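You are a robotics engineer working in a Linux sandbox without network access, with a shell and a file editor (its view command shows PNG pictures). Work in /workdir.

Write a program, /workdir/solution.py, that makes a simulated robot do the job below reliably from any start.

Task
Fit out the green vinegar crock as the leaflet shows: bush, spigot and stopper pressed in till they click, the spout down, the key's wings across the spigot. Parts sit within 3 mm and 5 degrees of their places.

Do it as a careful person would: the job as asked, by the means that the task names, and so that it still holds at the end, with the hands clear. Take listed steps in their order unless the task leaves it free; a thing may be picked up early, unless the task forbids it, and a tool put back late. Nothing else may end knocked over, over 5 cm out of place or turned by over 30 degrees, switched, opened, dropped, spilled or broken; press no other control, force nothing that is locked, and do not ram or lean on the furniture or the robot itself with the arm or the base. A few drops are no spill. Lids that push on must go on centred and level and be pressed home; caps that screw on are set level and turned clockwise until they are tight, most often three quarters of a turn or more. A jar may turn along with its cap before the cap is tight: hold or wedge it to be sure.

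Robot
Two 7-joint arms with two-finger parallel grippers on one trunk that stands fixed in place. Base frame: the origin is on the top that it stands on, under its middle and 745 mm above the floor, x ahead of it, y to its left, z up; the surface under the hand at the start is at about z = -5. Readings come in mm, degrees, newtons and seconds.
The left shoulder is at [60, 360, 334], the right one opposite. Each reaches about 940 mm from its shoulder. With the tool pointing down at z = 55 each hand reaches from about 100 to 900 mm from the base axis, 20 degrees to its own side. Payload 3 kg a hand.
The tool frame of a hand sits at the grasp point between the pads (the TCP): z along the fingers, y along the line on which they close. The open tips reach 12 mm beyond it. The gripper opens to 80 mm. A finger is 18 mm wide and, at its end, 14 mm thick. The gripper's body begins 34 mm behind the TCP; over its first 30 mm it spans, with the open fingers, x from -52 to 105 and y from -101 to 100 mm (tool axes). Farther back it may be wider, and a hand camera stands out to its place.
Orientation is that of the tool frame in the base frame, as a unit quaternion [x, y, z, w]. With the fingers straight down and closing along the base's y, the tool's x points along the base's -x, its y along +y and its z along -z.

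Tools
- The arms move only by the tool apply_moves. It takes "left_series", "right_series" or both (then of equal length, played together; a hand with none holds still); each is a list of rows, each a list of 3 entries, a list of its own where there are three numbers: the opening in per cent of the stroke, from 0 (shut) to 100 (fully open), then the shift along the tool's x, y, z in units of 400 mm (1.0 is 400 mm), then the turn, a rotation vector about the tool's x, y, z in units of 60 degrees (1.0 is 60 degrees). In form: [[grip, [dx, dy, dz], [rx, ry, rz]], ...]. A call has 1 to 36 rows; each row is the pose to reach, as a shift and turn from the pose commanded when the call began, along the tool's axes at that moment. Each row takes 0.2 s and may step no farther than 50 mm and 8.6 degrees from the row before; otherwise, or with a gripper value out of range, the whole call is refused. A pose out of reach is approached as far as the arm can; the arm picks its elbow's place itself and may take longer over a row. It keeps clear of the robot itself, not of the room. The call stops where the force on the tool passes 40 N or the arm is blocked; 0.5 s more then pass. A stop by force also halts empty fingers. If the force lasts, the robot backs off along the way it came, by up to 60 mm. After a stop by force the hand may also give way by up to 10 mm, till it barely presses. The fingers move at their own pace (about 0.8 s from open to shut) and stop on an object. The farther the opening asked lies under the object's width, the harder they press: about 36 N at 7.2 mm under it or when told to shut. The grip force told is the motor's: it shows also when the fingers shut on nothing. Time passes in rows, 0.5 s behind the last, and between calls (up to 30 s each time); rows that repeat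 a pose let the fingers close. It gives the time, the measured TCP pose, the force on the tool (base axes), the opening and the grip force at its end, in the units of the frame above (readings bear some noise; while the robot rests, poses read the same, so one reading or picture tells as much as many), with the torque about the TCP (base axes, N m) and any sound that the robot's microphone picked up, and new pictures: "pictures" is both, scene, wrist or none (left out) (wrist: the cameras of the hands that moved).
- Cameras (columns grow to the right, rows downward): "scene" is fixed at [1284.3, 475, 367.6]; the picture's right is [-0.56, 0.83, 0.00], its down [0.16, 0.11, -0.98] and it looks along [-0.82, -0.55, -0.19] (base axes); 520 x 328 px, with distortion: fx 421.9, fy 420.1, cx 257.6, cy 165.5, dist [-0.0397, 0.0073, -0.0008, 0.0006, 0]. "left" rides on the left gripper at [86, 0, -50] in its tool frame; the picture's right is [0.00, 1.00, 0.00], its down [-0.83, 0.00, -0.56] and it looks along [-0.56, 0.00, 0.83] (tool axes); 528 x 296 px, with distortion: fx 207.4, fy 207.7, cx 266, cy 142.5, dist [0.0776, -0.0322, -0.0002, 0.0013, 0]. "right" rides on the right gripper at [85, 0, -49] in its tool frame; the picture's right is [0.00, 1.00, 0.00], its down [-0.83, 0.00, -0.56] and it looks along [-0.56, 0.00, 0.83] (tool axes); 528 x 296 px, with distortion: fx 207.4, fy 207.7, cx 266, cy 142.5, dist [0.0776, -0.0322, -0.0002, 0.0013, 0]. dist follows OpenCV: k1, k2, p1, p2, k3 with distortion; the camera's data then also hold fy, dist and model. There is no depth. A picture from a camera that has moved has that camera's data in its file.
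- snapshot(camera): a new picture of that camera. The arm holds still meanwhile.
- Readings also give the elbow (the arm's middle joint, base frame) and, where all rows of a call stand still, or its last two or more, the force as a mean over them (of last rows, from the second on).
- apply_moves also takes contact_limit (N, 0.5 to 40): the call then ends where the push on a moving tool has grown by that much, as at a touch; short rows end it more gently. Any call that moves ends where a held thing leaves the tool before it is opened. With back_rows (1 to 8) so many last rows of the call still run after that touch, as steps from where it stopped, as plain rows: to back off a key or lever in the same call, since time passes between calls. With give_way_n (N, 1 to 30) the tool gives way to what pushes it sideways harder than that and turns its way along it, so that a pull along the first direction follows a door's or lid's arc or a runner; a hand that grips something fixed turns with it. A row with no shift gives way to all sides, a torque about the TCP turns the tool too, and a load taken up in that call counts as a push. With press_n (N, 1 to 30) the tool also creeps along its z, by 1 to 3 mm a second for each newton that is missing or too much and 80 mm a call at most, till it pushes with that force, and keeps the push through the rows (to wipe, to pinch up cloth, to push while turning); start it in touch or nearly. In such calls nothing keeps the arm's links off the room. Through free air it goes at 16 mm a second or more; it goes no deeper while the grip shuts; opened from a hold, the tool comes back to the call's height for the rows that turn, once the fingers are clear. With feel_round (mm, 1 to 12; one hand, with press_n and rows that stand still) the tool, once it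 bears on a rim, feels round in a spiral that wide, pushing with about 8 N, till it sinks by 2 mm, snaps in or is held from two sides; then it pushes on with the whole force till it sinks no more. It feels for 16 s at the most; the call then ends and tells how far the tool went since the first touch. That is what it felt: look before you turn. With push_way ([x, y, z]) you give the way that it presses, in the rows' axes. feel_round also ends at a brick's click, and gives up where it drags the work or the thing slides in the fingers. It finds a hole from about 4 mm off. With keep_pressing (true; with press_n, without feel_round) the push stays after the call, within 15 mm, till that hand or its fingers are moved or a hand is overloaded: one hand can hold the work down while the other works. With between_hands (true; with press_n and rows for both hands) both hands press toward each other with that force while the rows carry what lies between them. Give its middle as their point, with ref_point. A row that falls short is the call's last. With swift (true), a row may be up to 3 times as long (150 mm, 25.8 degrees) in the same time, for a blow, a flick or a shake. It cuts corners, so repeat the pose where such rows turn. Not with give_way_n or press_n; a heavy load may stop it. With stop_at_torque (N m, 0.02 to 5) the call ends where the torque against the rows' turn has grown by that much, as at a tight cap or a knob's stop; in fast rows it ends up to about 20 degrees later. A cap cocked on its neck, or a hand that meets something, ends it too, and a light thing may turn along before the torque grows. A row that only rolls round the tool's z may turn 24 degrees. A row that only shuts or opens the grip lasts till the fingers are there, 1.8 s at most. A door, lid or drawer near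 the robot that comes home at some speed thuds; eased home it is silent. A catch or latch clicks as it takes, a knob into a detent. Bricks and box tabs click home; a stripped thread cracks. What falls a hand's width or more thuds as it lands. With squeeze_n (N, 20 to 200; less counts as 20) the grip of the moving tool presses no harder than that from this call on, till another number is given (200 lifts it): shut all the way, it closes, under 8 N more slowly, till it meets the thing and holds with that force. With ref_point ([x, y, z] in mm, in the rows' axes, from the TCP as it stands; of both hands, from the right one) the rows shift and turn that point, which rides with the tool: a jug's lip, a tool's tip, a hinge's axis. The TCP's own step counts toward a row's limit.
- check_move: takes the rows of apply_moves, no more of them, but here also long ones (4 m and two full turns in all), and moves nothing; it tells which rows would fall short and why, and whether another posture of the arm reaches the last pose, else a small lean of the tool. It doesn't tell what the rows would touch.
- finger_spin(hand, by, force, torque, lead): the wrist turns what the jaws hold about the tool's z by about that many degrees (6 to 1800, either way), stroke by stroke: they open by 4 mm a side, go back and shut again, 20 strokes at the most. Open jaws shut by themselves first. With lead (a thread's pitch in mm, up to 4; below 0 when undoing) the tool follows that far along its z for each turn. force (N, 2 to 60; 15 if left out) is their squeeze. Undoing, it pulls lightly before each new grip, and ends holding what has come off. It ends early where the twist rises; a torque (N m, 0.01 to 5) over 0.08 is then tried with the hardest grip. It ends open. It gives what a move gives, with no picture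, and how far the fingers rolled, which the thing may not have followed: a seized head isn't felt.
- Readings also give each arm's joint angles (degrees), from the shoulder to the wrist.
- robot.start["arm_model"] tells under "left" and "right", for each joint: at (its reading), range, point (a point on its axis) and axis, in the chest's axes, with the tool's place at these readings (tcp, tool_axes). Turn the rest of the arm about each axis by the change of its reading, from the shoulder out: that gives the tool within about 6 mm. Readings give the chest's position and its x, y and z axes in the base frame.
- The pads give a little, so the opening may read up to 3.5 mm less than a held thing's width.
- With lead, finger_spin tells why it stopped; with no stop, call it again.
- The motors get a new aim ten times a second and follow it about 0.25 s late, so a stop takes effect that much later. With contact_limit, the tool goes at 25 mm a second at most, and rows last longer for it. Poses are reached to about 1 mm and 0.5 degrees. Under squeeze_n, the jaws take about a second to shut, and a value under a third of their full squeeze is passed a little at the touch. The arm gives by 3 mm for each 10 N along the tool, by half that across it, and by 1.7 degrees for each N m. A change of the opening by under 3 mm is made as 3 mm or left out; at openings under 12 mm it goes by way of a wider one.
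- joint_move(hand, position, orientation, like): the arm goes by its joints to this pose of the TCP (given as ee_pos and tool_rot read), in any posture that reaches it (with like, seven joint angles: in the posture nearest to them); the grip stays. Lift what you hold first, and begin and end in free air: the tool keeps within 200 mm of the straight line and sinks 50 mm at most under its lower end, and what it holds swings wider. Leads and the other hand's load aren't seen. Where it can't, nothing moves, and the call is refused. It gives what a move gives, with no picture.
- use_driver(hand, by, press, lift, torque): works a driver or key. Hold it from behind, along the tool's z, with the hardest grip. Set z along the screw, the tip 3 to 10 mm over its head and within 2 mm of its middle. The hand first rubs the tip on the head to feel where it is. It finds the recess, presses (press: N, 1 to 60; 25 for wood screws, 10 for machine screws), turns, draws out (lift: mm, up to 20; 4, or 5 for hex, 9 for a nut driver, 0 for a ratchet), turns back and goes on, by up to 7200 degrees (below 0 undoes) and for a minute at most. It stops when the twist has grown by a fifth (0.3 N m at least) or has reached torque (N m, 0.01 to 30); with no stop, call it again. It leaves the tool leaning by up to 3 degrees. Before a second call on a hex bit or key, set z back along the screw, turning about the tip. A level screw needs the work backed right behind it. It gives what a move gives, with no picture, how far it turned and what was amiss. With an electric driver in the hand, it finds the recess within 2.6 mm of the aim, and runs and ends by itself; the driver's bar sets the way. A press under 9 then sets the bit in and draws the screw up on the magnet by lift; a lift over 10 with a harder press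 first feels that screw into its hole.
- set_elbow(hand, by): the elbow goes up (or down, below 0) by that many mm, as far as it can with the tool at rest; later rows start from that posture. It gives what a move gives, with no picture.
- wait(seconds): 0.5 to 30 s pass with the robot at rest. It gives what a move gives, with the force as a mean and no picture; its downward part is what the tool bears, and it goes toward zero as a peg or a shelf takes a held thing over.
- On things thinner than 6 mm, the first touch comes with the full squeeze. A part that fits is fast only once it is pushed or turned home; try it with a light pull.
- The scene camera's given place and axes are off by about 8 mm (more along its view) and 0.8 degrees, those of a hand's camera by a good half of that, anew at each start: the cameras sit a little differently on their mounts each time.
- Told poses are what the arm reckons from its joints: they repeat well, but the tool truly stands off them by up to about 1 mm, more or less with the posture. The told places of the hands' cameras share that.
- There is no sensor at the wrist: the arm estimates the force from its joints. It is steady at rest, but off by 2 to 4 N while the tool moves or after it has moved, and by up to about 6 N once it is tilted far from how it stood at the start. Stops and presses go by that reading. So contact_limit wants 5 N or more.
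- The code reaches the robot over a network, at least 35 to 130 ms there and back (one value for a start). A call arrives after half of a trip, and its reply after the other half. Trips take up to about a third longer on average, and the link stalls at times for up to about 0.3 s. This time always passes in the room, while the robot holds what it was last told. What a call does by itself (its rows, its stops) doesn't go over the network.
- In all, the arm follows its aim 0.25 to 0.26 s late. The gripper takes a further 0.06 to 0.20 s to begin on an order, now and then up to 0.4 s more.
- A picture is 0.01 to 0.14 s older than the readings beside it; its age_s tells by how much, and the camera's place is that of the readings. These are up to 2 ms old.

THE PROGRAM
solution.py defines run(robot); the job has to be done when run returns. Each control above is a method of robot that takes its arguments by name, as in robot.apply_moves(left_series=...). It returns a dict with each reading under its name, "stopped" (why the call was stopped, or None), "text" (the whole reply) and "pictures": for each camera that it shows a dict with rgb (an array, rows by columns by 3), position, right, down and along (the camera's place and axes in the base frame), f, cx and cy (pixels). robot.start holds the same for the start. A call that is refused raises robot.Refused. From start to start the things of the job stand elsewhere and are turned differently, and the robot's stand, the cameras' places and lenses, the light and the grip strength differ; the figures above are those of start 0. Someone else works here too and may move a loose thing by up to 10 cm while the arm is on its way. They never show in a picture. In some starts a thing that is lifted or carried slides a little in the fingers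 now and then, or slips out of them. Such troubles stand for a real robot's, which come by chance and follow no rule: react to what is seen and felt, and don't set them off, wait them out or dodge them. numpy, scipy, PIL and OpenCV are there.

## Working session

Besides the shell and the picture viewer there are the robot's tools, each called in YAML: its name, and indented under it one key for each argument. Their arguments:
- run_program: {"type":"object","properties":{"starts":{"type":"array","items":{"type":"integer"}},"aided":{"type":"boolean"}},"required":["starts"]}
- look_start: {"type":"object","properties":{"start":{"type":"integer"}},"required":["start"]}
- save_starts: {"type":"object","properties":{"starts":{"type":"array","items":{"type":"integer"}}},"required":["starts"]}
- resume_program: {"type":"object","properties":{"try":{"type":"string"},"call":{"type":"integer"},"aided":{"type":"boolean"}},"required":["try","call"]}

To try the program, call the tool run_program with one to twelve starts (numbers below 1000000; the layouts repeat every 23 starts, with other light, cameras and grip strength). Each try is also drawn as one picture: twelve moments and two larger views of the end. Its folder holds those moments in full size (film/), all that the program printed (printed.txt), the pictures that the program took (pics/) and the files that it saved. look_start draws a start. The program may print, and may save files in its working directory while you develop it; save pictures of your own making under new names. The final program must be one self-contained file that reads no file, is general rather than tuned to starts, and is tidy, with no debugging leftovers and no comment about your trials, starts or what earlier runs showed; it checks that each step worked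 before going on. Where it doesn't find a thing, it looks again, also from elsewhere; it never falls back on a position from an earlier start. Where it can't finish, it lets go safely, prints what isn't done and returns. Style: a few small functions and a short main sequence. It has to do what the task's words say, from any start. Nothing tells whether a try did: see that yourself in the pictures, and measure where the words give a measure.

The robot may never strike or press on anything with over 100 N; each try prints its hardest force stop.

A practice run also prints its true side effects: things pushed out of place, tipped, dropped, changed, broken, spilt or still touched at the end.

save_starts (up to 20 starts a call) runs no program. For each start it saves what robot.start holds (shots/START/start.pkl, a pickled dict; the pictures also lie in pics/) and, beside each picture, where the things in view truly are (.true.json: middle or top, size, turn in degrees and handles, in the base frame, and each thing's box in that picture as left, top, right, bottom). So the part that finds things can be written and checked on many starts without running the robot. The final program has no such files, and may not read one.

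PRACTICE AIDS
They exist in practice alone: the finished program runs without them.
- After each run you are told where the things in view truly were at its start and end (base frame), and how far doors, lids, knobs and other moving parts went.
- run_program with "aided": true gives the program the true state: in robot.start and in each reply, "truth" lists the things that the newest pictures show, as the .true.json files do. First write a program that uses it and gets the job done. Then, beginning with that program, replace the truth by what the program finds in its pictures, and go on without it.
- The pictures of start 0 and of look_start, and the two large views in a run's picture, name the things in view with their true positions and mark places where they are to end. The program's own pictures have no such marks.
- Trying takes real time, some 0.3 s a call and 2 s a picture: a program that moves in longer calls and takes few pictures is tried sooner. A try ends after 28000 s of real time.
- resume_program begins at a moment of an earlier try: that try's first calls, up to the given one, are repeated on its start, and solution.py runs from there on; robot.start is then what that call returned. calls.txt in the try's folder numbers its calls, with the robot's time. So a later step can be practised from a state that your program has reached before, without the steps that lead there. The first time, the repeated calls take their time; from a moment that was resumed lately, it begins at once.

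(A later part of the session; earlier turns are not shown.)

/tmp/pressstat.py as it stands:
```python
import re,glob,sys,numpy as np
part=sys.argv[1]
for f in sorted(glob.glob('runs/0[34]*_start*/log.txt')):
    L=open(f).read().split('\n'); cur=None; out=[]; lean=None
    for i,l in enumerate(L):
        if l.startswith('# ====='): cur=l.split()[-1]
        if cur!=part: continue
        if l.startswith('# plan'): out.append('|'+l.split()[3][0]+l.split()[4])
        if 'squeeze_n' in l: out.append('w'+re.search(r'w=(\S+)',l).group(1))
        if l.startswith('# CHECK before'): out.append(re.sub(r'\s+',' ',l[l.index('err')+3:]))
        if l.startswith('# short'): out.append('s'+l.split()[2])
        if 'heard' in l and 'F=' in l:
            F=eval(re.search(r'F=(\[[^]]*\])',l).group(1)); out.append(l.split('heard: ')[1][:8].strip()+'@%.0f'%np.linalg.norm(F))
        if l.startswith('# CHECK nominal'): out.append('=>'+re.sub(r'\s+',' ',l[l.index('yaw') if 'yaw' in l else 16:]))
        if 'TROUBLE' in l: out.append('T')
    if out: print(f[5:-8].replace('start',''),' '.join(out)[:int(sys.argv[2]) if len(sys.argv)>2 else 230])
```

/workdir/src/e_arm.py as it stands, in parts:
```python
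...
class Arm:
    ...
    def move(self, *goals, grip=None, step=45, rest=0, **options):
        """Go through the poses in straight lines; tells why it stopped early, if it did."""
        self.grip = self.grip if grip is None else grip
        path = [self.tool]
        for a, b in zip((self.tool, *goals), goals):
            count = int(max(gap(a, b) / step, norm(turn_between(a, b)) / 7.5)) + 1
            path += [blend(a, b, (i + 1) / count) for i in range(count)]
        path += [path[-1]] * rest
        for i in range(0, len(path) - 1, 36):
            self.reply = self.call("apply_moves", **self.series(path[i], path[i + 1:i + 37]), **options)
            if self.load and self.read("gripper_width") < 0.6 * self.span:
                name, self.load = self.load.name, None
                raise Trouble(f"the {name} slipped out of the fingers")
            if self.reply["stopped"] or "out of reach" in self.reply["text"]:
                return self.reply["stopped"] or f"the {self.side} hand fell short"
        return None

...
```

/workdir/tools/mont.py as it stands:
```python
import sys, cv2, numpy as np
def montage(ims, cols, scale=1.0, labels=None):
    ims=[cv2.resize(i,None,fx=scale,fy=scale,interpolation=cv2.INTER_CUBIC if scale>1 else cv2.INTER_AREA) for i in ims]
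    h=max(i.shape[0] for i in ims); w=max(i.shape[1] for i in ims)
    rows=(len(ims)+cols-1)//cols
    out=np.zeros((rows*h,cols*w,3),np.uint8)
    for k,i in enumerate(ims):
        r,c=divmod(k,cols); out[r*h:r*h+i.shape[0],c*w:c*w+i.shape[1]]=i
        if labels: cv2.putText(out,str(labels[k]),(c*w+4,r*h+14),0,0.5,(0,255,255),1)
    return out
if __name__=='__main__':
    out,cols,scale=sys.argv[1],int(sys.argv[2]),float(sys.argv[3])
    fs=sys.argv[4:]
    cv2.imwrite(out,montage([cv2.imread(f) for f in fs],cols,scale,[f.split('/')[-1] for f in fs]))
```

```bash
cd /workdir && sed -i 's/\[:230\]/[:int(sys.argv[2]) if len(sys.argv)>2 else 230]/' /tmp/pressstat.py; python3 /tmp/pressstat.py key 600 | sed -E 's/ w1[01]\.[0-9]\/[0-9.]+/ R/g; s/\/[0-9]+\.[0-9]//g'
```

```text
032_25 |l5.0 w38.0  [ 1. 0.1 -0.9] yaw 0.5 tilt 1 s17.0 s16.7 |r30.0 w37.6 R s0.44 =>yaw -0.5 tilt 1
032_27 |l35.0 w38.0  [-0.7 -1.1 -0.9] yaw 0.1 tilt 0 s19.41 s6.79 |r35.0 w37.2 R s0.13 =>yaw -0.6 tilt 0
032_29 |l0.0 w38.1  [-0.9 0.6 -1.1] yaw -0.1 tilt 0 s10.35 s-0.04 =>yaw -0.1 tilt 0
032_30 |l5.0 w37.8  [-0.5 -0.4 -0.8] yaw -0.1 tilt 0 s17.51 s16.71 |r30.0 w37.4 R s1.9 |r30.0 w37.8 R s1.16 =>yaw -0.9 tilt 1
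032_31 |l10.0 w38.1  [-1.2 1.4 -1.3] yaw -0.7 tilt 0 s18.99 s10.39 |r35.0 w37.3 R s0.78 =>yaw -1.6 tilt 0
032_34 |l5.0 w38.0  [-0.2 -0. -0.6] yaw -0.3 tilt 0 s8.85 s-0.05 =>yaw -0.2 tilt 0
032_38 |l5.0 w38.0  [-0.1 -0.2 -0.4] yaw 0.2 tilt 0 s1.09 s0.39 =>yaw 0.2 tilt 0
032_39 |l5.0 w38.0  [-1. 0.3 -1.5] yaw -0.1 tilt 0 s15.54 s12.45 |r35.0 w37.2 R s0.88 =>yaw -1.0 tilt 0
032_40 |r5.0 w38.0  [-0.9 0.1 -0.2] yaw 0.2 tilt 0 s17.99 s16.69 |r30.0 w38.0 w9.9 s0.06 =>yaw -0.0 tilt 1
032_42 |r25.0 w37.4 R  [-0.2 -0.7 -1. ] yaw -0.3 tilt 1 s18.92 s-0.29 =>yaw -0.1 tilt 1
043_26 |l5.0 w38.1 thud | s@2 T |l5.0 |l5.0 |l5.0 |l5.0 T |l5.0 |l5.0 |l5.0 |l5.0 T |l5.0 |l5.0 |l5.0 |l5.0 T |l5.0 |l5.0 |l5.0 |l5.0 T
043_35 |l5.0 w38.2  [ 0.3 0. -0.5] yaw 0.2 tilt 0 s1.35 s1.15 =>yaw 0.1 tilt 0
043_36 |l5.0 w38.0  [-0.2 -0.4 -1.2] yaw 0.4 tilt 0 s15.07 s3.77 |r35.0 w37.3 R s0.74 =>yaw -0.3 tilt 0
043_37 |r5.0 w38.1  [ 0.8 -0.4 0.6] yaw -0.4 tilt 0 s20.08 s13.08 |r35.0 w37.2 w9.0 s0.87 =>yaw 0.4 tilt 1
043_42 |l5.0 T |r25.0 w37.1 R  [ 1.4 -1.9 -1. ] yaw 0.3 tilt 1 s16.57 s0.66 =>yaw 0.3 tilt 0
043_43 |l20.0 w37.6  [ 1.1 -0.7 0.1] yaw -0.0 tilt 1 s17.09 s-0.02 =>yaw -0.1 tilt 1
043_44 |l5.0 w38.0 thud | s@1 T |r0.0 w38.0  [ 0.4 -0.9 -0.6] yaw 0.1 tilt 3 s18.98 s11.39 |r35.0 w37.3 R s0.27 =>yaw -0.8 tilt 2
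045_26 |l15.0 w38.1  [-0.4 0.2 -0.1] yaw 1.4 tilt 0 s19.96 s13.06 T |l15.0 w38.0  [-0.5 -0.9 0. ] yaw 0.2 tilt 0 s18.97 s13.47 T |l15.0 T |l100.0 w37.2 |l96.0 w37.2 |l97.44 w9.3 T |l98.93 w9.3 |l98.91 w9.3 |l117.49 w9.3 T |l100.0 w37.2 |l100.0 w37.2 |l100.0 w37.2 T |l99.66 w9.3 |l98.64 w9.3 |l98.25 w9.3 T |l97.6 w9.3 |l98.88 w9.3 |l97.88 w9.3 T |l98.31 w9.3 T |l100.0 w37.2 |l96.53 w9.3 |l99.38 w9.3 T |l97.26 w9.3 |l98.49 w9.3 |l97.99 w9.3 T |l99.44 w9.3 T |l88.0 w37.2 |r55
045_38 |l15.0 w38.0  [-0.1 -0.2 -0.8] yaw -0.4 tilt 0 s1.2 s1.1 =>yaw -0.2 tilt 0
045_41 |r15.0 w38.0  [ 0.3 -0.5 -0.5] yaw 0.2 tilt 1 s17.48 s13.08 T |r15.0 w38.0  [ 0.9 0.1 -0.9] yaw 0.9 tilt 0 s17.63 s15.93 T |r15.0 w38.0  [ 0.7 -0.7 -0.6] yaw 0.3 tilt 0 s12.36 s11.86 T |r15.0 w38.0  [ 0.8 -0.3 -0.3] yaw -0.3 tilt 0 s18.78 s18.38 T |r15.0 w38.0  [ 0.9 -0.2 -0.4] yaw -0.2 tilt 0 s17.54 s11.34 |r30.0 w37.3 R s2.12 |r35.0 w38.0 w9.0 s1.68 |r35.0 w37.3 w9.0 s1.78 |r35.0 w37.2 w9.0 s2.18 |r35.0 w37.5 w9.1 s1.81 |r35.0 w37.4 w9.2 s2.06 |r35.0 w37.3 R s2.11 |r35.0 w37.5 R
045_44 |l10.0 w38.0 T |r30.0 w37.0 R  [ 1.7 -1.5 -0.3] yaw 0.1 tilt 0 s15.67 s0.27 =>yaw 0.0 tilt 0
045_45 |l15.0 w37.9  [ 1.1 -0.7 -0.6] yaw -0.2 tilt 0 s15.97 s15.57 T |l15.0 w37.2  [ 0.5 0.2 -0.3] yaw -0.3 tilt 0 s19.74 s5.42 |r35.0 w37.4 R s0.13 =>yaw -2.3 tilt 1
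045_47 |l15.0 w38.1  [ 0.5 -0.3 0.4] yaw -0.7 tilt 0 s12.58 s12.28 T |l15.0 w38.1  [ 0.2 -0.1 -0.2] yaw -0.3 tilt 0 s11.53 s8.53 |r30.0 w37.5 R s-0.1 =>yaw -1.3 tilt 1
045_48 |l10.0 w38.0  [-0.1 0.1 -0.5] yaw 0.0 tilt 0 s0.75 s0.56 =>yaw 0.9 tilt 0
```

```bash
cd /workdir && sed -n '/===== spigot/,$p' runs/045_start48/log.txt | grep -v "check_move\|# travel\|# find\|snapshot\|# track" | awk '/CHECK aim/{c=22} c-->0' | head -50| cut -c1-190 | sed 's/ q=\[[^]]*\]//; s/apply_moves //'
```

```text
# CHECK aim crock err [  4.7 -13.8  -1.7] yaw -2.6 tilt 90 0.67 [  5.61 -12.16  -1.13]
360 left {} t=778.1 p=[613.4, -106.6, 87.2] F=[3.2, -0.1, -0.4] w=25.1/30.8 
# CHECK before spigot err [-0.5 -0.1 -0.1] yaw -0.6 tilt 90
362 left {'contact_limit': 7} t=780.5 p=[599.3, -102.1, 87.3] F=[1.2, -1.2, -1.5] w=25.1/31.4 stopped in row 9 (left hand): the force on the too
# short 16.51
363 left {} t=781.7 p=[599.2, -102.4, 87.2] F=[4.3, -1.5, -2.2] w=25.1/31.2 
364 left {} t=782.9 p=[599.2, -102.2, 87.4] F=[7.2, -4.2, -3.2] w=25.1/30.7 
365 left {} t=784.1 p=[599.2, -102.2, 87.5] F=[7.1, -4.0, -3.0] w=25.1/31.3 
366 left {} t=785.3 p=[599.2, -101.8, 87.6] F=[9.9, -5.9, -2.6] w=25.1/31.1 
# press 8 -0.01 4 [-1.02 -3.64 -2.2 ]
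367 left {} t=786.4 p=[599.2, -101.8, 87.5] F=[6.3, -4.2, -1.8] w=25.1/30.9 
# press 2 -2.09 1 [-0.84 -3.   -1.4 ]
# short 16.33 1
368 left {} t=789.0 p=[615.4, -106.7, 121.3] F=[0.2, -1.5, -1.9] w=25.1/30.8 
# TROUBLE the spigot did not go into its hole
370 left {} t=792.4 p=[627.5, 129.8, 77.1] F=[-0.4, 0.6, -0.9] w=25.1/30.4 
371 left {} t=793.4 p=[627.3, 131.7, 75.3] F=[0.8, -0.7, 0.0] w=25.1/30.8 
372 left {'contact_limit': 5} t=797.8 p=[626.9, 130.7, 40.8] F=[1.3, -0.3, 0.7] w=25.1/31.1 stopped in row 19 (left hand): the force on the to
373 left {} t=799.4 p=[626.9, 130.8, 40.7] F=[1.2, -0.1, 0.4] w=38.0/0.2 
374 left {'contact_limit': 11} t=802.1 p=[627.8, 130.3, 65.7] F=[-0.2, -1.2, -0.2] w=38.0/0.0 
375 left {} t=803.3 p=[625.8, 131.2, 90.7] F=[-0.1, -2.0, -2.3] w=38.0/0.1 
376 left {} t=805.1 p=[626.4, 131.6, 91.0] F=[-0.8, -0.5, -0.3] w=79.9/0.0 
# CHECK aim crock err [ 14.5 -12.6  -3.4] yaw -2.7 tilt 90 0.43 [ 8.75  2.09 -1.71]
401 left {} t=855.7 p=[622.9, -101.6, 85.4] F=[-0.1, 0.5, 1.1] w=25.1/30.9 
402 left {} t=856.7 p=[622.7, -101.7, 86.1] F=[-0.4, -0.1, 1.2] w=25.1/30.8 
# CHECK before spigot err [-1.   0.6  0.2] yaw -0.8 tilt 90
404 left {'contact_limit': 7} t=859.6 p=[600.9, -96.0, 86.5] F=[1.2, -2.7, -2.3] w=25.1/31.4 stopped in row 11 (left hand): the force on the too
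# short 8.82
405 left {} t=860.7 p=[600.9, -95.8, 87.0] F=[4.3, -4.6, -2.9] w=25.1/30.4 
# press 8 2.31 1 [-0.8  -3.05 -4.1 ]
406 left {} t=861.9 p=[600.7, -96.4, 86.3] F=[3.2, -4.5, -1.4] w=25.1/31.0 
407 left {} t=863.1 p=[600.7, -96.5, 86.2] F=[1.1, -4.1, -1.8] w=25.1/31.1 
# press 2 -0.47 2 [-0.89 -3.37 -3.  ]
# short 8.76 1
408 left {} t=864.7 p=[600.8, -96.4, 86.2] F=[0.6, -4.0, -1.7] w=38.0/0.1 heard: thud
409 left {'contact_limit': 11} t=867.9 p=[612.4, -99.3, 111.3] F=[1.1, 0.6, 0.9] w=38.0/0.0 
410 left {} t=869.0 p=[611.7, -99.5, 136.1] F=[-1.1, -0.5, -1.4] w=38.0/0.0 
411 left {} t=870.4 p=[611.8, -99.5, 136.1] F=[-1.0, -0.5, -1.3] w=79.9/0.0 
412 left {} t=871.8 p=[611.8, -99.6, 136.1] F=[-1.0, -0.4, -1.2] w=79.9/0.1 
413 left {'contact_limit': 11} t=874.4 p=[612.2, -99.0, 160.9] F=[0.4, 0.1, 0.4] w=79.9/0.1 
414 left {} t=875.6 p=[611.7, -99.9, 186.0] F=[1.9, -0.9, -0.5] w=79.9/0.0 
415 left {} t=876.5 p=[611.7, -99.8, 185.9] F=[1.9, -1.0, -0.5] w=79.9/0.1 
417 left {} t=884.5 p=[439.3, 576.6, 429.6] F=[1.3, -1.2, 0.8] w=79.9/0.0 
# cost 223.84
# CHECK aim crock err [ 2.   3.6 -0.3] yaw -2.7 tilt 90 0.58 [-12.51  16.15   3.06]
# CHECK hover spigot none
427 right {} t=911.2 p=[600.2, -105.5, 256.0] F=[-0.2, -0.3, -0.8] w=79.9/0.1 
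428 right {} t=912.4 p=[586.1, -132.1, 255.9] F=[-1.0, -0.4, -0.2] w=79.9/0.1 
430 right {} t=913.9 p=[615.0, -79.0, 256.1] F=[-0.9, -1.1, 0.7] w=79.9/0.1 
432 right {} t=915.0 p=[600.3, -105.9, 255.9] F=[-1.1, -0.3, -0.3] w=79.9/0.1 
```

```bash
cd /workdir && sed -n '/===== key/,$p' runs/045_start26/log.txt | grep "^#\|heard" | grep -v "# travel\|# find\|# track\|hover\|stereo" | uniq -c | cut -c5-130 | head -120
```

```text
  1 # ===== key
  2 # cost 261.23
  1 # plan key left 15.0 plan_grasp 38 True
  1 # CHECK near key err [ 0.3 -0.4  0.1] yaw 2.1 tilt 0
  1 # slid 3.5 [-0.54  0.14 -0.24] [-0.04  0.9   0.38] 0.78 0.78
  1 # slid 2 [ 0.58 -0.14 -0.15] [-0.06 -0.78  0.31] 0.75 0.75
  1 # CHECK aim crock err [-2.  -1.5 -0.4] yaw 0.6 tilt 90 0.61 [-1.21  1.02 -0.65]
  1 # CHECK before key err [-0.4  0.2 -0.1] yaw 1.4 tilt 0
  1 # short 19.96
  1 # press 10 4.6 6 [-0.5  2.8 -0. ]
  1 # press 8 1.6 2 [-1.4  3.6 -0. ]
  1 # press 2 -2.4 1 [-1.1  3.2 -0. ]
  1 # short 13.06 2
  1 # TROUBLE the key did not go into its hole
  2 # cost 261.62
  1 # plan key left 15.0 plan_grasp 38 True
  1 # CHECK near key err [ 0.3 -0.9  0.1] yaw 1.5 tilt 0
  1 # slid 3.5 [-0.73  0.2   0.32] [ 0.03  1.01 -0.03] 0.74 0.74
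  1 # slid 2 [ 0.33 -0.08 -0.46] [-0.01 -0.6   0.11] 0.79 0.79
  1 # CHECK aim crock err [-1.4 -1.6 -0. ] yaw 0.6 tilt 90 0.62 [ 0.6  -0.13  0.4 ]
  1 # CHECK before key err [-0.5 -0.9  0. ] yaw 0.2 tilt 0
  1 # short 18.97
  1 # press 10 2.6 7 [-2.2  0.7 -0. ]
  1 # press 8 0.6 0 [-2.2  0.7 -0. ]
  1 # press 2 0.3 3 [ 1.9  1.1 -0. ]
  1 # short 13.47 2
  1 # TROUBLE the key did not go into its hole
  2 # cost 262.0
  1 # plan key left 15.0 plan_grasp 38 True
  1 # CHECK search key err [ 1.1 -0.6  0.9] yaw -0.6 tilt 98
  1 # cost inf
  1 # TROUBLE no hand can take the key as it lies
  2 # cost inf
  1 # plan key left 100.0 plan_shift 38 True
  1 # CHECK near key err [0.1 0.1 0.1] yaw -5.9 tilt 98
  1 # slid 3.5 [0.09 0.14 0.05] [-0.12 -0.04  0.44] 0.76 0.76
 15 # cost inf
  1 # CHECK search key err [ 0.8 -1.1 -0.5] yaw 1.8 tilt 98
  2 # cost inf
  1 # plan key left 96.0 plan_shift 38 True
  1 # CHECK near key err [ 0.8 -1.2  0.4] yaw 10.4 tilt 98
  1 # slid 3.5 [ 0.54  0.32 -0.51] [-0.09 -0.76  0.64] 0.76 0.76
 13 # cost inf
  1 # CHECK search key err [ 0.7 -1.5 -0.3] yaw -4.0 tilt 98
  2 # cost inf
  1 # plan key left 97.44 plan_shift 9.33 False
  1 # CHECK near key err [ 0.6 -0.8  0.9] yaw -14.6 tilt 98
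  1 # slid 3.5 [1.49 0.01 0.07] [ 0.06 -0.7  -0.24] 0.68 0.68
 17 # cost inf
  1 # TROUBLE the key slipped out of the fingers
  1 # CHECK search key err [ 0.9 -0.8  0.5] yaw 0.4 tilt 98
  2 # cost inf
  1 # plan key left 98.93 plan_shift 9.32 False
  1 # CHECK near key err [ 0.  -0.1  0.5] yaw -2.0 tilt 98
  1 # slid 3.5 [-0.36 -0.01 -0.02] [-0.01 -0.04 -0.34] 0.84 0.84
 13 # cost inf
  1 # CHECK search key err [ 1.  -0.8 -0.3] yaw -4.7 tilt 98
  2 # cost inf
  1 # plan key left 98.91 plan_shift 9.34 False
  1 # CHECK near key err [ 0.6 -0.7  0.5] yaw -7.2 tilt 98
  1 # slid 3.5 [ 0.9  -0.01  0.01] [ 0.02 -0.51 -0.06] 0.69 0.69
 11 # cost inf
  1 # CHECK search key err [ 1.  -1.8 -1.9] yaw 10.7 tilt 98
  2 # cost inf
  1 # plan key left 117.49 plan_shift 9.35 False
  1 # CHECK near key err [ 0.4 -1.   0.3] yaw -1.5 tilt 98
  1 # slid 3.5 [ 0.45  0.08 -0.51] [-0.    0.33 -0.09] 0.76 0.76
  1 # TROUBLE the key slipped out of the fingers
  1 # CHECK search key err [ 0.6 -1.1  1.7] yaw 0.9 tilt 98
  1 # cost inf
  1 # plan key left 100.0 plan_shift 38 True
  1 # CHECK near key err [ 0.5 -1.1  1.6] yaw -0.1 tilt 98
  1 # slid 3.5 [ 1.94  0.16 -1.12] [ 0.02 -0.07 -0.33] 0.45 0.45
 16 # cost inf
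  1 # CHECK search key err [ 1.1 -0.7  0.2] yaw -3.3 tilt 98
  2 # cost inf
  1 # plan key left 100.0 plan_shift 38 True
  1 # CHECK near key err [ 0.7 -0.3  0.8] yaw -1.8 tilt 98
  1 # slid 3.5 [ 1.86  0.2  -0.94] [-0.    0.78 -0.03] 0.55 0.55
 15 # cost inf
  1 # CHECK search key err [ 0.5 -1.2  0.5] yaw 0.3 tilt 98
  2 # cost inf
  1 # plan key left 100.0 plan_shift 38 True
  1 # CHECK near key err [ 0.1 -0.9  0.9] yaw -2.4 tilt 98
  1 # slid 3.5 [ 1.63  0.39 -1.07] [ 0.04  0.56 -0.29] 0.56 0.56
 15 # cost inf
  1 # CHECK search key err [ 1.4 -0.8  1. ] yaw 0.7 tilt 98
  1 # cost inf
  1 # TROUBLE no hand can take the key as it lies
  2 # cost inf
  1 # plan key left 99.66 plan_shift 9.32 False
  1 # CHECK near key err [ 0.3 -0.8  0.3] yaw -6.0 tilt 98
  1 # slid 3.5 [ 1.1   0.01 -0.08] [ 0.04 -0.93 -0.12] 0.68 0.68
 12 # cost inf
  1 # CHECK search key err [ 0.4 -0.7 -0.3] yaw 1.4 tilt 98
  2 # cost inf
  1 # plan key left 98.64 plan_shift 9.32 False
  1 # CHECK near key err [-0.4 -0.4  0.5] yaw 22.5 tilt 98
  1 # slid 3.5 [-0.63  0.12 -0.11] [ 0.17  0.79 -0.95] 0.73 0.73
 17 # cost inf
  1 # CHECK search key err [ 0.7 -0.6  0.1] yaw 4.2 tilt 98
  2 # cost inf
  1 # plan key left 98.25 plan_shift 9.33 False
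  1 # CHECK near key err [ 0.2 -0.8 -0. ] yaw -0.6 tilt 98
  1 # slid 3.5 [ 0.79 -0.   -0.34] [ 0.02 -0.51 -0.04] 0.67 0.67
 12 # cost inf
  1 # CHECK search key err [ 0.4 -1.4 -1.1] yaw -0.7 tilt 98
  1 # cost inf
  1 # TROUBLE no hand can take the key as it lies
  2 # cost inf
  1 # plan key left 97.6 plan_shift 9.32 False
  1 # CHECK near key err [-0.3 -0.6  0.3] yaw 19.6 tilt 98
  1 # slid 3.5 [-0.51  0.11  0.4 ] [ 0.17  0.93 -0.75] 0.72 0.72
 16 # cost inf
  1 # CHECK search key err [ 0.9 -0.8  0.5] yaw -0.6 tilt 98
  2 # cost inf
  1 # plan key left 98.88 plan_shift 9.32 False
  1 # CHECK near key err [ 0.4 -1.4  0.1] yaw -4.1 tilt 98
  1 # slid 3.5 [ 0.74 -0.05 -0.08] [ 0.03 -0.51 -0.03] 0.66 0.66
 12 # cost inf
```

```bash
cd /workdir && cat tools/off.py; cat /tmp/ov.py; grep -n "snapshot" runs/045_start48/log.txt | awk -F'[: ]' '$2>350 && $2<400 {printf "%s ",$2}'; grep -B8 "CHECK aim" runs/045_start47/log.txt | grep "snapshot left\|aim" | cut -c1-100
```

```text
import sys; sys.path.insert(0,'/workdir/tools')
from shape import *
import shape
_BASE=list(CROCK.model)
class R:
    def __init__(s,n): s.start=pickle.load(open(f'/workdir/shots/{n}/start.pkl','rb'))
def mkarms(n):
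    r=R(n); l,rr=Arm(r,'left'),Arm(r,'right'); l.other,rr.other=rr,l; return l,rr
def truths(n):
    T={}
    for f in glob.glob(f'/workdir/shots/{n}/pics/*.true.json'):
        for t in json.load(open(f))['things']:
            k=t['name'].split()[-1]
            if k=='board' and 'crock' not in t['name']: continue
            if t['name'] in ('spigot key','round wooden grate','stoneware lid','filling cup','cork bush','boxwood spigot','knobbed stopper','stoneware crock','leaflet','crock parts board'): T[k]=t
    return T
def setup(n):
    T=truths(n)
    for t in (CROCK,*PARTS): t.at=true_pose(t.name,T[t.name]) if t.name in T else None; t.fitted=False
    BOARD.at=true_pose('board',T['board']) if 'board' in T else CROCK.at@pose(69)
    return T
THINGS={t.name:t for t in (BOARD,CROCK,*PARTS)}
NAMES=('spigot key','round wooden grate','stoneware lid','filling cup','cork bush','boxwood spigot','knobbed stopper','stoneware crock','crock parts board')
def snap(f,state=True,mask=True):
    """view of a pickled snapshot; restores the program's state at that moment"""
    if not f.endswith('.pkl'): r,n=f.split(':'); f=glob.glob(f'/workdir/runs/{r}/?_{int(n):03d}.pkl')[0]
    d=pickle.load(open(f,'rb')); s=d['side']; l=d['last']; st=d['state']
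    if state:
        for k,a in st['at'].items(): THINGS[k].at=a
        CROCK.model=_BASE+[Solid(s.profile,q.seat@s.at,s.slab,s.stretch) for q in PARTS if q.name in st.get('fitted',()) for s in q.model]
        for p in PARTS: p.fitted=p.name in st.get('fitted',()); p.sticks=inv(CROCK.at)@p.at if p.name in st['started'] and p.at is not None else None
    ld=THINGS.get(st['load'])
    v=View(d['pic'],frame(Rotation.from_quat(l[s+'_tool_rot']).as_matrix(),l[s+'_ee_pos']),l[s+'_gripper_width'],pose() if st['mount'] is None else st['mount'],ld if mask else None,st['hold'])
    v.side=s; v.n=int(f[-7:-4]); v.truth={t['name'].split()[-1]:t for t in d['truth'] or [] if t['name'] in NAMES}; v.ld=ld; v.hold=st['hold']; v.mount=st['mount']; v.f=f; v.last=l; return v
def snaps(run): return sorted(glob.glob(f'/workdir/runs/{run}/?_*.pkl'),key=lambda f:f[-7:])
import re
def events(runs,pat):
    """(run, match, numbers of the preceding snapshots)"""
    for run in runs:
        ns=[]
        for l in open(f'/workdir/runs/{run}/log.txt'):
            if re.match(r'\d+ snapshot',l): ns.append(int(l.split()[0]))
            m=re.match(pat,l)
            if m: yield run,m,ns[:]
def allruns(*pre): return [p.split('/')[-1] for q in pre for p in sorted(glob.glob(f'/workdir/runs/{q}*'))]
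def plot(sets,out='/workdir/v/f3.png'):
    im=np.full((480,1000,3),255,np.uint8)
    for f in (lambda p:(int(270-p[1]*.38),int(400-p[0]*.38)),lambda p:(int(640+p[0]*.38),int(400-p[2]*.38))):
        for t in (BOARD,CROCK,*PARTS):
            if t.at is not None:
                for p in apply(t.at,t.cloud[::3]): cv2.circle(im,f(p),0,(0,120,0))
        for S,c in zip(sets,((255,0,0),(0,0,255),(0,170,200),(150,150,150))):
            for s in S: cv2.circle(im,f(s),int(s[3]*.38),c,1,cv2.LINE_AA)
    cv2.imwrite(out,im)
import sys; sys.path.insert(0,'/workdir/tools')
from off import *
ims=[]
for a in sys.argv[1:]:
    v=snap(a); im=cv2.resize(np.asarray(v.lens['rgb'])[...,::-1].copy(),None,fx=1.5,fy=1.5,interpolation=cv2.INTER_CUBIC)
    for t in (BOARD,*PARTS):
        if t.at is not None:
            for p in v.project(apply(t.at,outline(t.model,t.at,v.eye)[0])): cv2.circle(im,tuple(np.int32(np.clip(p*1.5+.75,-9,9999))),0,(0,0,255))
    cv2.putText(im,a,(4,14),0,.5,(0,255,255)); ims.append(im)
while len(ims)%2: ims.append(0*ims[0])
cv2.imwrite('/workdir/v/ov.png',np.vstack([np.hstack(ims[i:i+2]) for i in range(0,len(ims),2)]))
351 356 358 361 384 386 389 392 397 399 # CHECK aim crock err [0.5 0.8 0. ] yaw -0.5 tilt 90 0.72 [-0.03  0.7  -0.52]
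153 snapshot left {'camera': 'left'} 
155 snapshot left {'camera': 'left'} 
# CHECK aim crock err [-0.4  0.  -0.3] yaw -0.3 tilt 90 0.97 [-0.91 -0.84 -0.29]
265 snapshot left {'camera': 'left'} 
267 snapshot left {'camera': 'left'} 
# CHECK aim crock err [-0.1  0.5 -0.2] yaw -0.3 tilt 90 0.63 [0.25 1.38 0.07]
308 snapshot left {'camera': 'left'} 
310 snapshot left {'camera': 'left'} 
# CHECK aim crock err [0.  0.6 0.5] yaw -0.3 tilt 90 0.64 [0.15 0.06 0.66]
# CHECK aim crock err [-0.9 -0.4 -0. ] yaw -0.3 tilt 90 0.75 [-0.96 -0.03 -0.48]
461 snapshot left {'camera': 'left'} 
463 snapshot left {'camera': 'left'} 
# CHECK aim crock err [-1.2 -0.6  0. ] yaw -0.3 tilt 90 0.56 [-0.27 -0.14  0.06]
# CHECK aim crock err [-1.9  0.6  0.5] yaw -0.3 tilt 90 0.52 [-0.74  1.17  0.48]
552 snapshot left {'camera': 'left'} 
554 snapshot left {'camera': 'left'} 
# CHECK aim crock err [-2.3  0.3  0.6] yaw -0.3 tilt 90 0.7 [-0.31 -0.27  0.11]
```

```bash
cd /workdir && sed -i 's/for t in (BOARD,\*PARTS):/for t in (BOARD,CROCK,*PARTS):/' /tmp/ov.py && python3 /tmp/ov.py 045_start48:356 045_start48:358 045_start47:153 045_start47:155
```

```text
(no output)
```

View /workdir/v/ov.png

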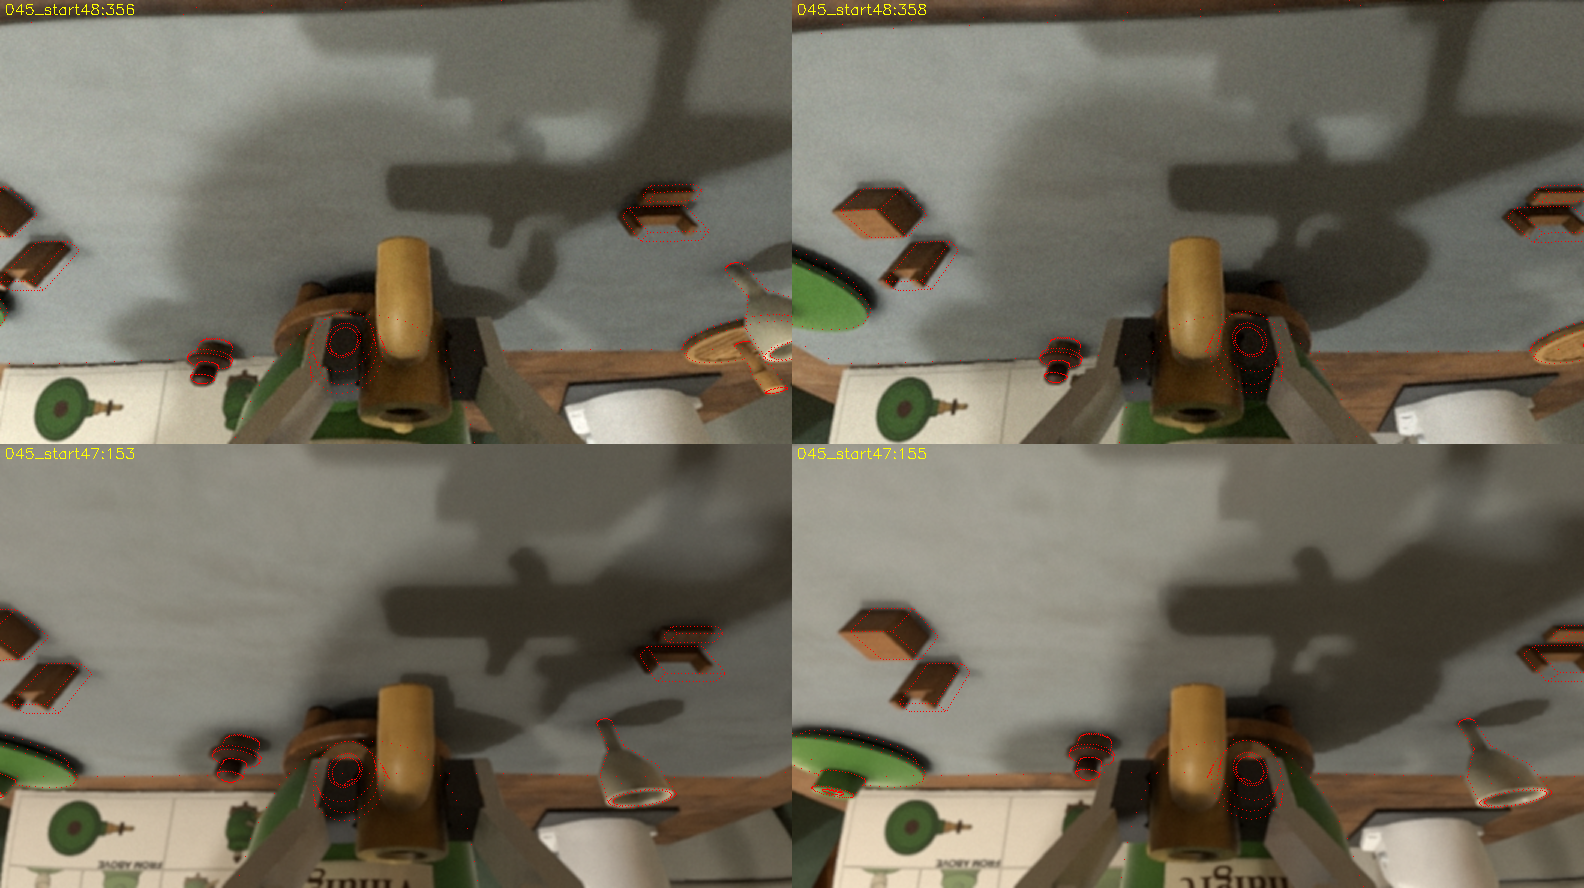

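```bash
cd /workdir && cat tools/shape.py | head -30; cat /tmp/mock.py; sed -n '/===== key/,/===== grate/p' runs/045_start26/log.txt | grep -v "check_move\|# travel\|# find\|# track\|cost inf" | tail -150 | grep "^#\|squeeze" | cut -c1-200
```

```text
import sys,pickle,glob; sys.path.insert(0,'/workdir/tools')
from mont import montage
note=print
from scipy.optimize import least_squares
for f in ('a_geom','b_models','c_view','d_find','e_arm','f_task','y_truth'): exec(open(f'/workdir/src/{f}.py').read())
def mount(x): return frame(Rotation.from_rotvec(x[3:],degrees=True).as_matrix(),x[:3])
def oldview(n,x,run='005_start2'):
    d=pickle.load(open(f'/workdir/runs/{run}/{n}.pkl','rb')); return View(d['pic'],frame(d['pose'][1],d['pose'][0]),80,mount(np.array(x)))
def draw(v,items,size=330,pad=8):
    P=[]
    for model,at in items:
        p,a=outline(model,at,v.eye,[i for i in items if i[0] is not model]); P.append(v.project(apply(at,p)))
    lo=P[0].min(0).clip(0,[528,296]); hi=P[0].max(0).clip(0,[528,296]); c=(lo+hi)/2; h=(hi-lo).max()/2+pad; s=size/2/h
    M=np.array([[s,0,size/2-s*c[0]],[0,s,size/2-s*c[1]]])
    im=cv2.warpAffine(np.ascontiguousarray(v.lens['rgb'][:,:,::-1]),M,(size,size),flags=cv2.INTER_CUBIC); im=(255*(im/255.)**0.7).astype(np.uint8)
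    for q in np.concatenate(P): cv2.circle(im,tuple(int(t) for t in np.round((q.clip(-999,999)@M[:,:2].T+M[:,2])*8)),6,(255,0,255),-1,cv2.LINE_AA,3)
    return im
def shapefit(build,par,views,free,reaches=(5,3,2,1.5,1.5),prior=3):
    """build(par)->(model, pose or list of poses per view)"""
    par=dict(par)
    for reach in reaches:
        def ed(par):
            m,at=build(par); E=np.concatenate([s.edges for s in m]); return m,(at if isinstance(at,list) else [at]*len(views)),E
        m,ats,E=ed(par); D=[]
        for k in free:
            for e in (1e-3,-1e-3,1e-5):
                m2,a2,E2=ed({**par,k:par[k]+e})
                if len(E2)==len(E): break
            D.append((a2,E2,e))
        from scipy.spatial import cKDTree
# kinematic rehearsal of the planning: python3 mock.py seed layouts...
exec(open('/workdir/tools/off.py').read())
import time
LOG=[]
shape.note=lambda *a:LOG.append(a); shape.check=lambda *a,**k:None
def put(arm,goal,j):
    arm.reply={**arm.reply,arm.side+'_ee_pos':goal[:3,3],arm.side+'_tool_rot':Rotation.from_matrix(goal[:3,:3]).as_quat(),arm.side+'_joint angles':j}
def reach(self,*goals,**k):
    j=self.solve(goals[-1])
    if j is None: j=self.solve(goals[-1],self.read('joint angles'))
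    if j is None: raise Trouble('mock: no IK')
    put(self,goals[-1],j)
Arm.reach=reach; Arm.can_follow=lambda s,w:True
def mpick(part,arms,plan):
    g=plan(part,arms,Room(part))
    if g is None: raise Trouble('no '+plan.__name__)
    arm=g.arm; goal=part.at@g.at; OUT.append(f"{part.name[:3]}{('S' if g.proper else 'P') if plan is plan_shift else ''}:{arm.side[0]}{angle(g.at[:3,2],[0,0,-1]):.0f}/{LOG[-1][1] if LOG and LOG[-1][0]=='cost' and plan is plan_grasp else 0:.0f}")
    park(arm.other); travel(arm,pose(z=75)@goal); arm.reach(goal)
    arm.load,arm.hold,arm.origin,arm.grasp,arm.span=part,inv(g.at),part.at,g,g.width
    if not part.started:
        part.at=None; w=way_out(arm); arm.reach(*w)
        if gap(w[0],w[1])>5: OUT.append(f'out{gap(w[0],w[1]):.0f}')
    return arm
def mfit(part,arms):
    if not any(a.load for a in arms):
      for _ in range(3):
        if part.started or plan_grasp(part,arms,Room(part)): break
        near=[o for o in loose_parts() if o.at is not None and 0<gap(o.at,part.at)<200]
        moved=next((o for o in near if plan_grasp(part,arms,Room(part,o))),part)
        arm=mpick(moved,arms,plan_shift); place=free_place(arm); travel(arm,pose(z=35)@place@inv(arm.hold)); moved.at=place; OUT.append(f't{angle(place[:3,2],[0,0,1]):.0f}'); arm.load=None; arm.reach(pose(z=15)@arm.tool)
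      mpick(part,arms,plan_grasp)
    arm=next(a for a in arms if a.load)
    _,turn,rim=plan_seating(part,arm,inv(arm.hold),Room(part))
    if turn is None: raise Trouble('no room')
    if not part.started: travel(arm,pose(z=35)@seats(part)[turn]@pose(z=part.depth+10)@inv(arm.hold)); part.at=seats(part)[turn]
    if rim is not None: travel(arm.other,pose(z=45)@CROCK.at@rim); arm.other.reach(CROCK.at@rim)
    arm.reach(pose(z=50)@part.at@pose(z=12)@inv(arm.hold)); arm.load=None
    if rim is None and part in TAP: part.sticks=inv(CROCK.at)@part.at; OUT.append('loose'); return mfit(part,arms)
    count_as(part,True)
    if rim is not None: park(arm); arm.other.reach(pose(z=50)@arm.other.tool)
def shove(part,rng):
    for _ in range(100):
        a=rng.uniform(0,6.28); d=rng.uniform(30,100); at=pose(d*np.cos(a),d*np.sin(a))@part.at@pose(yaw=rng.uniform(-40,40))
        c=apply(at,part.cloud); loc=apply(inv(BOARD.at),c)
        if (abs(loc[:,:2])<(168,448)).all() and Room(part).tree.query(c[c[:,2]>BOARD.at[2,3]+4])[0].min()>8 and gap(at,CROCK.at)>150: part.at=at; return
if __name__=='__main__':
  seed=int(sys.argv[1])
  for n in map(int,sys.argv[2:]):
    CROCK.model=list(_BASE); setup(n); [setattr(p,'sticks',None) for p in PARTS]; arms=mkarms(n); OUT=[]; t0=time.time(); rng=np.random.default_rng(seed*100+n)
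    for a in arms: a.reach(a.home)
    if seed:
        for p in PARTS[2:]:
            if p.at is not None: shove(p,rng)
    bad=''
    for p in PARTS:
        if p.at is None: OUT.append(p.name+'?'); p.fitted=True; continue
        for k in range(4):
            try: mfit(p,arms); break
            except Trouble as e:
                OUT.append(f'[{e}]')
                try:
                    for a in arms:
                        if a.load is None: park(a)
                except Trouble as e: OUT.append(f'[park {e}]')
        if not p.fitted: bad=f'FAIL {p.name} {None if p.at is None else p.at[:2,3].round()}'; break
    print(seed,n,bad,*OUT,f'{time.time()-t0:.0f}s',flush=True)
# CHECK hover key err [ 0.4 -1.   0.5] yaw 3.2 tilt 98
# CHECK near key err [ 0.2 -1.2  0.3] yaw 2.8 tilt 98
1053 apply_moves left {'squeeze_n': 60} t=2382.5 p=[649.0, 304.3, 20.1] F=[-0.3, 2.1, -2.6] w=9.3/30.5 q=[-15, 40, 19, 115, -21, 29, -61] 
# slid 3.5 [ 0.96 -0.01 -0.29] [ 0.03 -0.5  -0.1 ] 0.71 0.71
# TROUBLE the key slipped out of the fingers
# stereo 0.93 1.71
# CHECK search key err [ 0.6 -0.9  0.5] yaw -8.5 tilt 98
# plan key left 88.0 plan_shift 38 True
# CHECK hover key err [-0.5 -0.1  0.4] yaw 1.9 tilt 98
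# CHECK near key err [-0.4 -0.2  0.6] yaw 3.5 tilt 98
1082 apply_moves left {'squeeze_n': 60} t=2467.4 p=[622.6, 333.1, 21.2] F=[-1.8, 2.1, -2.1] w=37.2/30.5 q=[-6, 37, 8, 115, 5, 37, 34] 
# slid 3.5 [ 1.29  0.25 -0.91] [-0.11  1.11 -0.07] 0.71 0.71
# cost 373.56
# stereo 0.7 1.4
# stereo 0.7 1.41
# CHECK search key err [-0.9  0.8 -0.4] yaw 11.3 tilt 98
# cost 368.91
# cost 368.91
# plan key right 55.0 plan_grasp 38 True
# CHECK hover key err [-0.4  0.1  0.1] yaw 3.4 tilt 98
# CHECK near key err [-0.4  0.  -0.4] yaw -1.6 tilt 98
1113 apply_moves right {'squeeze_n': 60} t=2537.9 p=[469.0, -261.6, 22.4] F=[-3.1, -2.4, 4.2] w=37.2/30.9 q=[-1, 34, 7, 122, 16, 64, 16] 
# slid 3.5 [-0.01 -0.14 -0.08] [0.02 0.96 0.07] 0.63 0.63
# CHECK rim crock err [-2.  -0.2 -0.2] yaw 0.6 tilt 90 0.71 [-0.59  1.34 -0.19]
1125 apply_moves left {'squeeze_n': 60} t=2566.0 p=[436.3, -0.2, 208.4] F=[-2.1, 2.6, -1.0] w=10.8/31.1 q=[9, 6, 35, 132, -5, 43, 72] 
# slid 2 [-0.32 -0.08 -0.23] [-0.05  0.6  -0.07] 0.56 0.56
# CHECK aim crock err [-2.  -0.1 -0.4] yaw 0.5 tilt 90 0.57 [-0.65  1.54 -0.42]
# CHECK before key err [-1.4  0.4  0.5] yaw 0.4 tilt 0
# short 13.62
# press 22 2.1 6 [-6.2  2.7  0. ]
# press 20 2.4 16 [-2.7 -0.8  0. ]
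# press 2 -1.5 4 [-1.   0.4 -0. ]
# short 1.33 2
# press 0 -1.0 3 [ 3.7 -4.4  0. ]
# seated [-1.22  0.56  1.83] [-0.01 -0.03 -1.64] 0.66
# CHECK nominal key err [-0.9  1.  -1.4] yaw 0.5 tilt 0
# ===== grate
```

```bash
cd /workdir && rm -rf src_045 && cp -r src src_045 && cat tools/sub.py && grep "^99 \|^9[4-8] \|^10[0-9] " runs/045_start48/log.txt | cut -c1-420 | sed 's/ q=\[[^]]*\]//; s/apply_moves //' | head -14; python3 /tmp/ov.py 045_start48:87 045_start48:89 045_start48:92 045_start48:77
```

```text
def sub(f,a,b,n=1):
    f='/workdir/src/'+f+'.py' if '/' not in f else f
    s=open(f).read(); assert a in s,(f,a); open(f,'w').write(s.replace(a,b,n))
def swap(f,start,end,new):
    f='/workdir/src/'+f+'.py' if '/' not in f else f
    s=open(f).read(); a=s.index(start); b=s.index(end,a+1) if end else len(s); open(f,'w').write(s[:a]+new+s[b:])
94 right {'contact_limit': 7} t=213.8 p=[572.9, -73.9, 89.3] F=[0.2, 1.4, 1.2] w=30.7/30.9 stopped in row 6 (right hand): the force on the tool changed by as much as was asked; the commanded pose now lies on the row's line, as far along as the tool got
95 right {} t=215.0 p=[572.6, -74.1, 89.7] F=[2.7, 1.1, 1.4] w=30.7/31.0 
96 right {} t=216.2 p=[572.6, -74.1, 89.8] F=[4.2, 0.7, 1.9] w=30.7/30.7 
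97 right {} t=217.3 p=[572.3, -74.6, 89.9] F=[5.8, 0.5, 2.5] w=30.7/31.5 
98 right {} t=218.5 p=[572.0, -74.7, 90.3] F=[6.7, -0.4, 2.0] w=30.7/31.6 
99 right {'press_n': 8, 'feel_round': 4, 'push_way': [-0.86, -0.0, 0.5]} t=226.4 p=[562.4, -73.2, 93.3] F=[-0.1, 1.6, 0.9] w=30.4/30.7 the right tool went since the first touch: [-9.7, 1.3, 2.8] | stopped in row 8 (right hand): it sank and bears again, or is held from two sides; the commanded pose is now the measured one
100 right {} t=227.6 p=[562.4, -73.2, 93.3] F=[3.4, 2.5, -0.2] w=30.4/31.2 
101 right {} t=228.8 p=[562.2, -73.5, 93.3] F=[6.6, 2.4, -1.2] w=30.4/31.2 
102 right {} t=230.0 p=[562.1, -73.7, 93.3] F=[7.1, 0.7, -1.5] w=30.4/30.8 
103 left {} t=231.2 p=[453.8, 8.0, 208.4] F=[-0.2, 1.9, 2.8] w=11.2/31.5 
104 left {} t=232.4 p=[453.8, 8.0, 208.4] F=[-2.2, 3.8, 8.9] w=11.2/30.6 
105 left {} t=233.6 p=[453.8, 8.0, 208.4] F=[-3.3, 4.6, 11.0] w=11.2/30.7 
106 left {} t=234.8 p=[453.8, 8.0, 208.4] F=[-2.0, 3.2, 15.6] w=11.2/31.2 
107 left {} t=236.0 p=[453.8, 8.0, 208.4] F=[-2.8, 3.9, 18.2] w=11.2/31.0 Traceback (most recent call last):
  File "/tmp/ov.py", line 5, in <module>
    v=snap(a); im=cv2.resize(np.asarray(v.lens['rgb'])[...,::-1].copy(),None,fx=1.5,fy=1.5,interpolation=cv2.INTER_CUBIC)
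  File "/workdir/tools/off.py", line 26, in snap
    if not f.endswith('.pkl'): r,n=f.split(':'); f=glob.glob(f'/workdir/runs/{r}/?_{int(n):03d}.pkl')[0]
                                                   ~~~~~~~~~~~~~~~~~~~~~~~~~~~~~~~~~~~~~~~~~~~~~~~~~~^^^
IndexError: list index out of range
```

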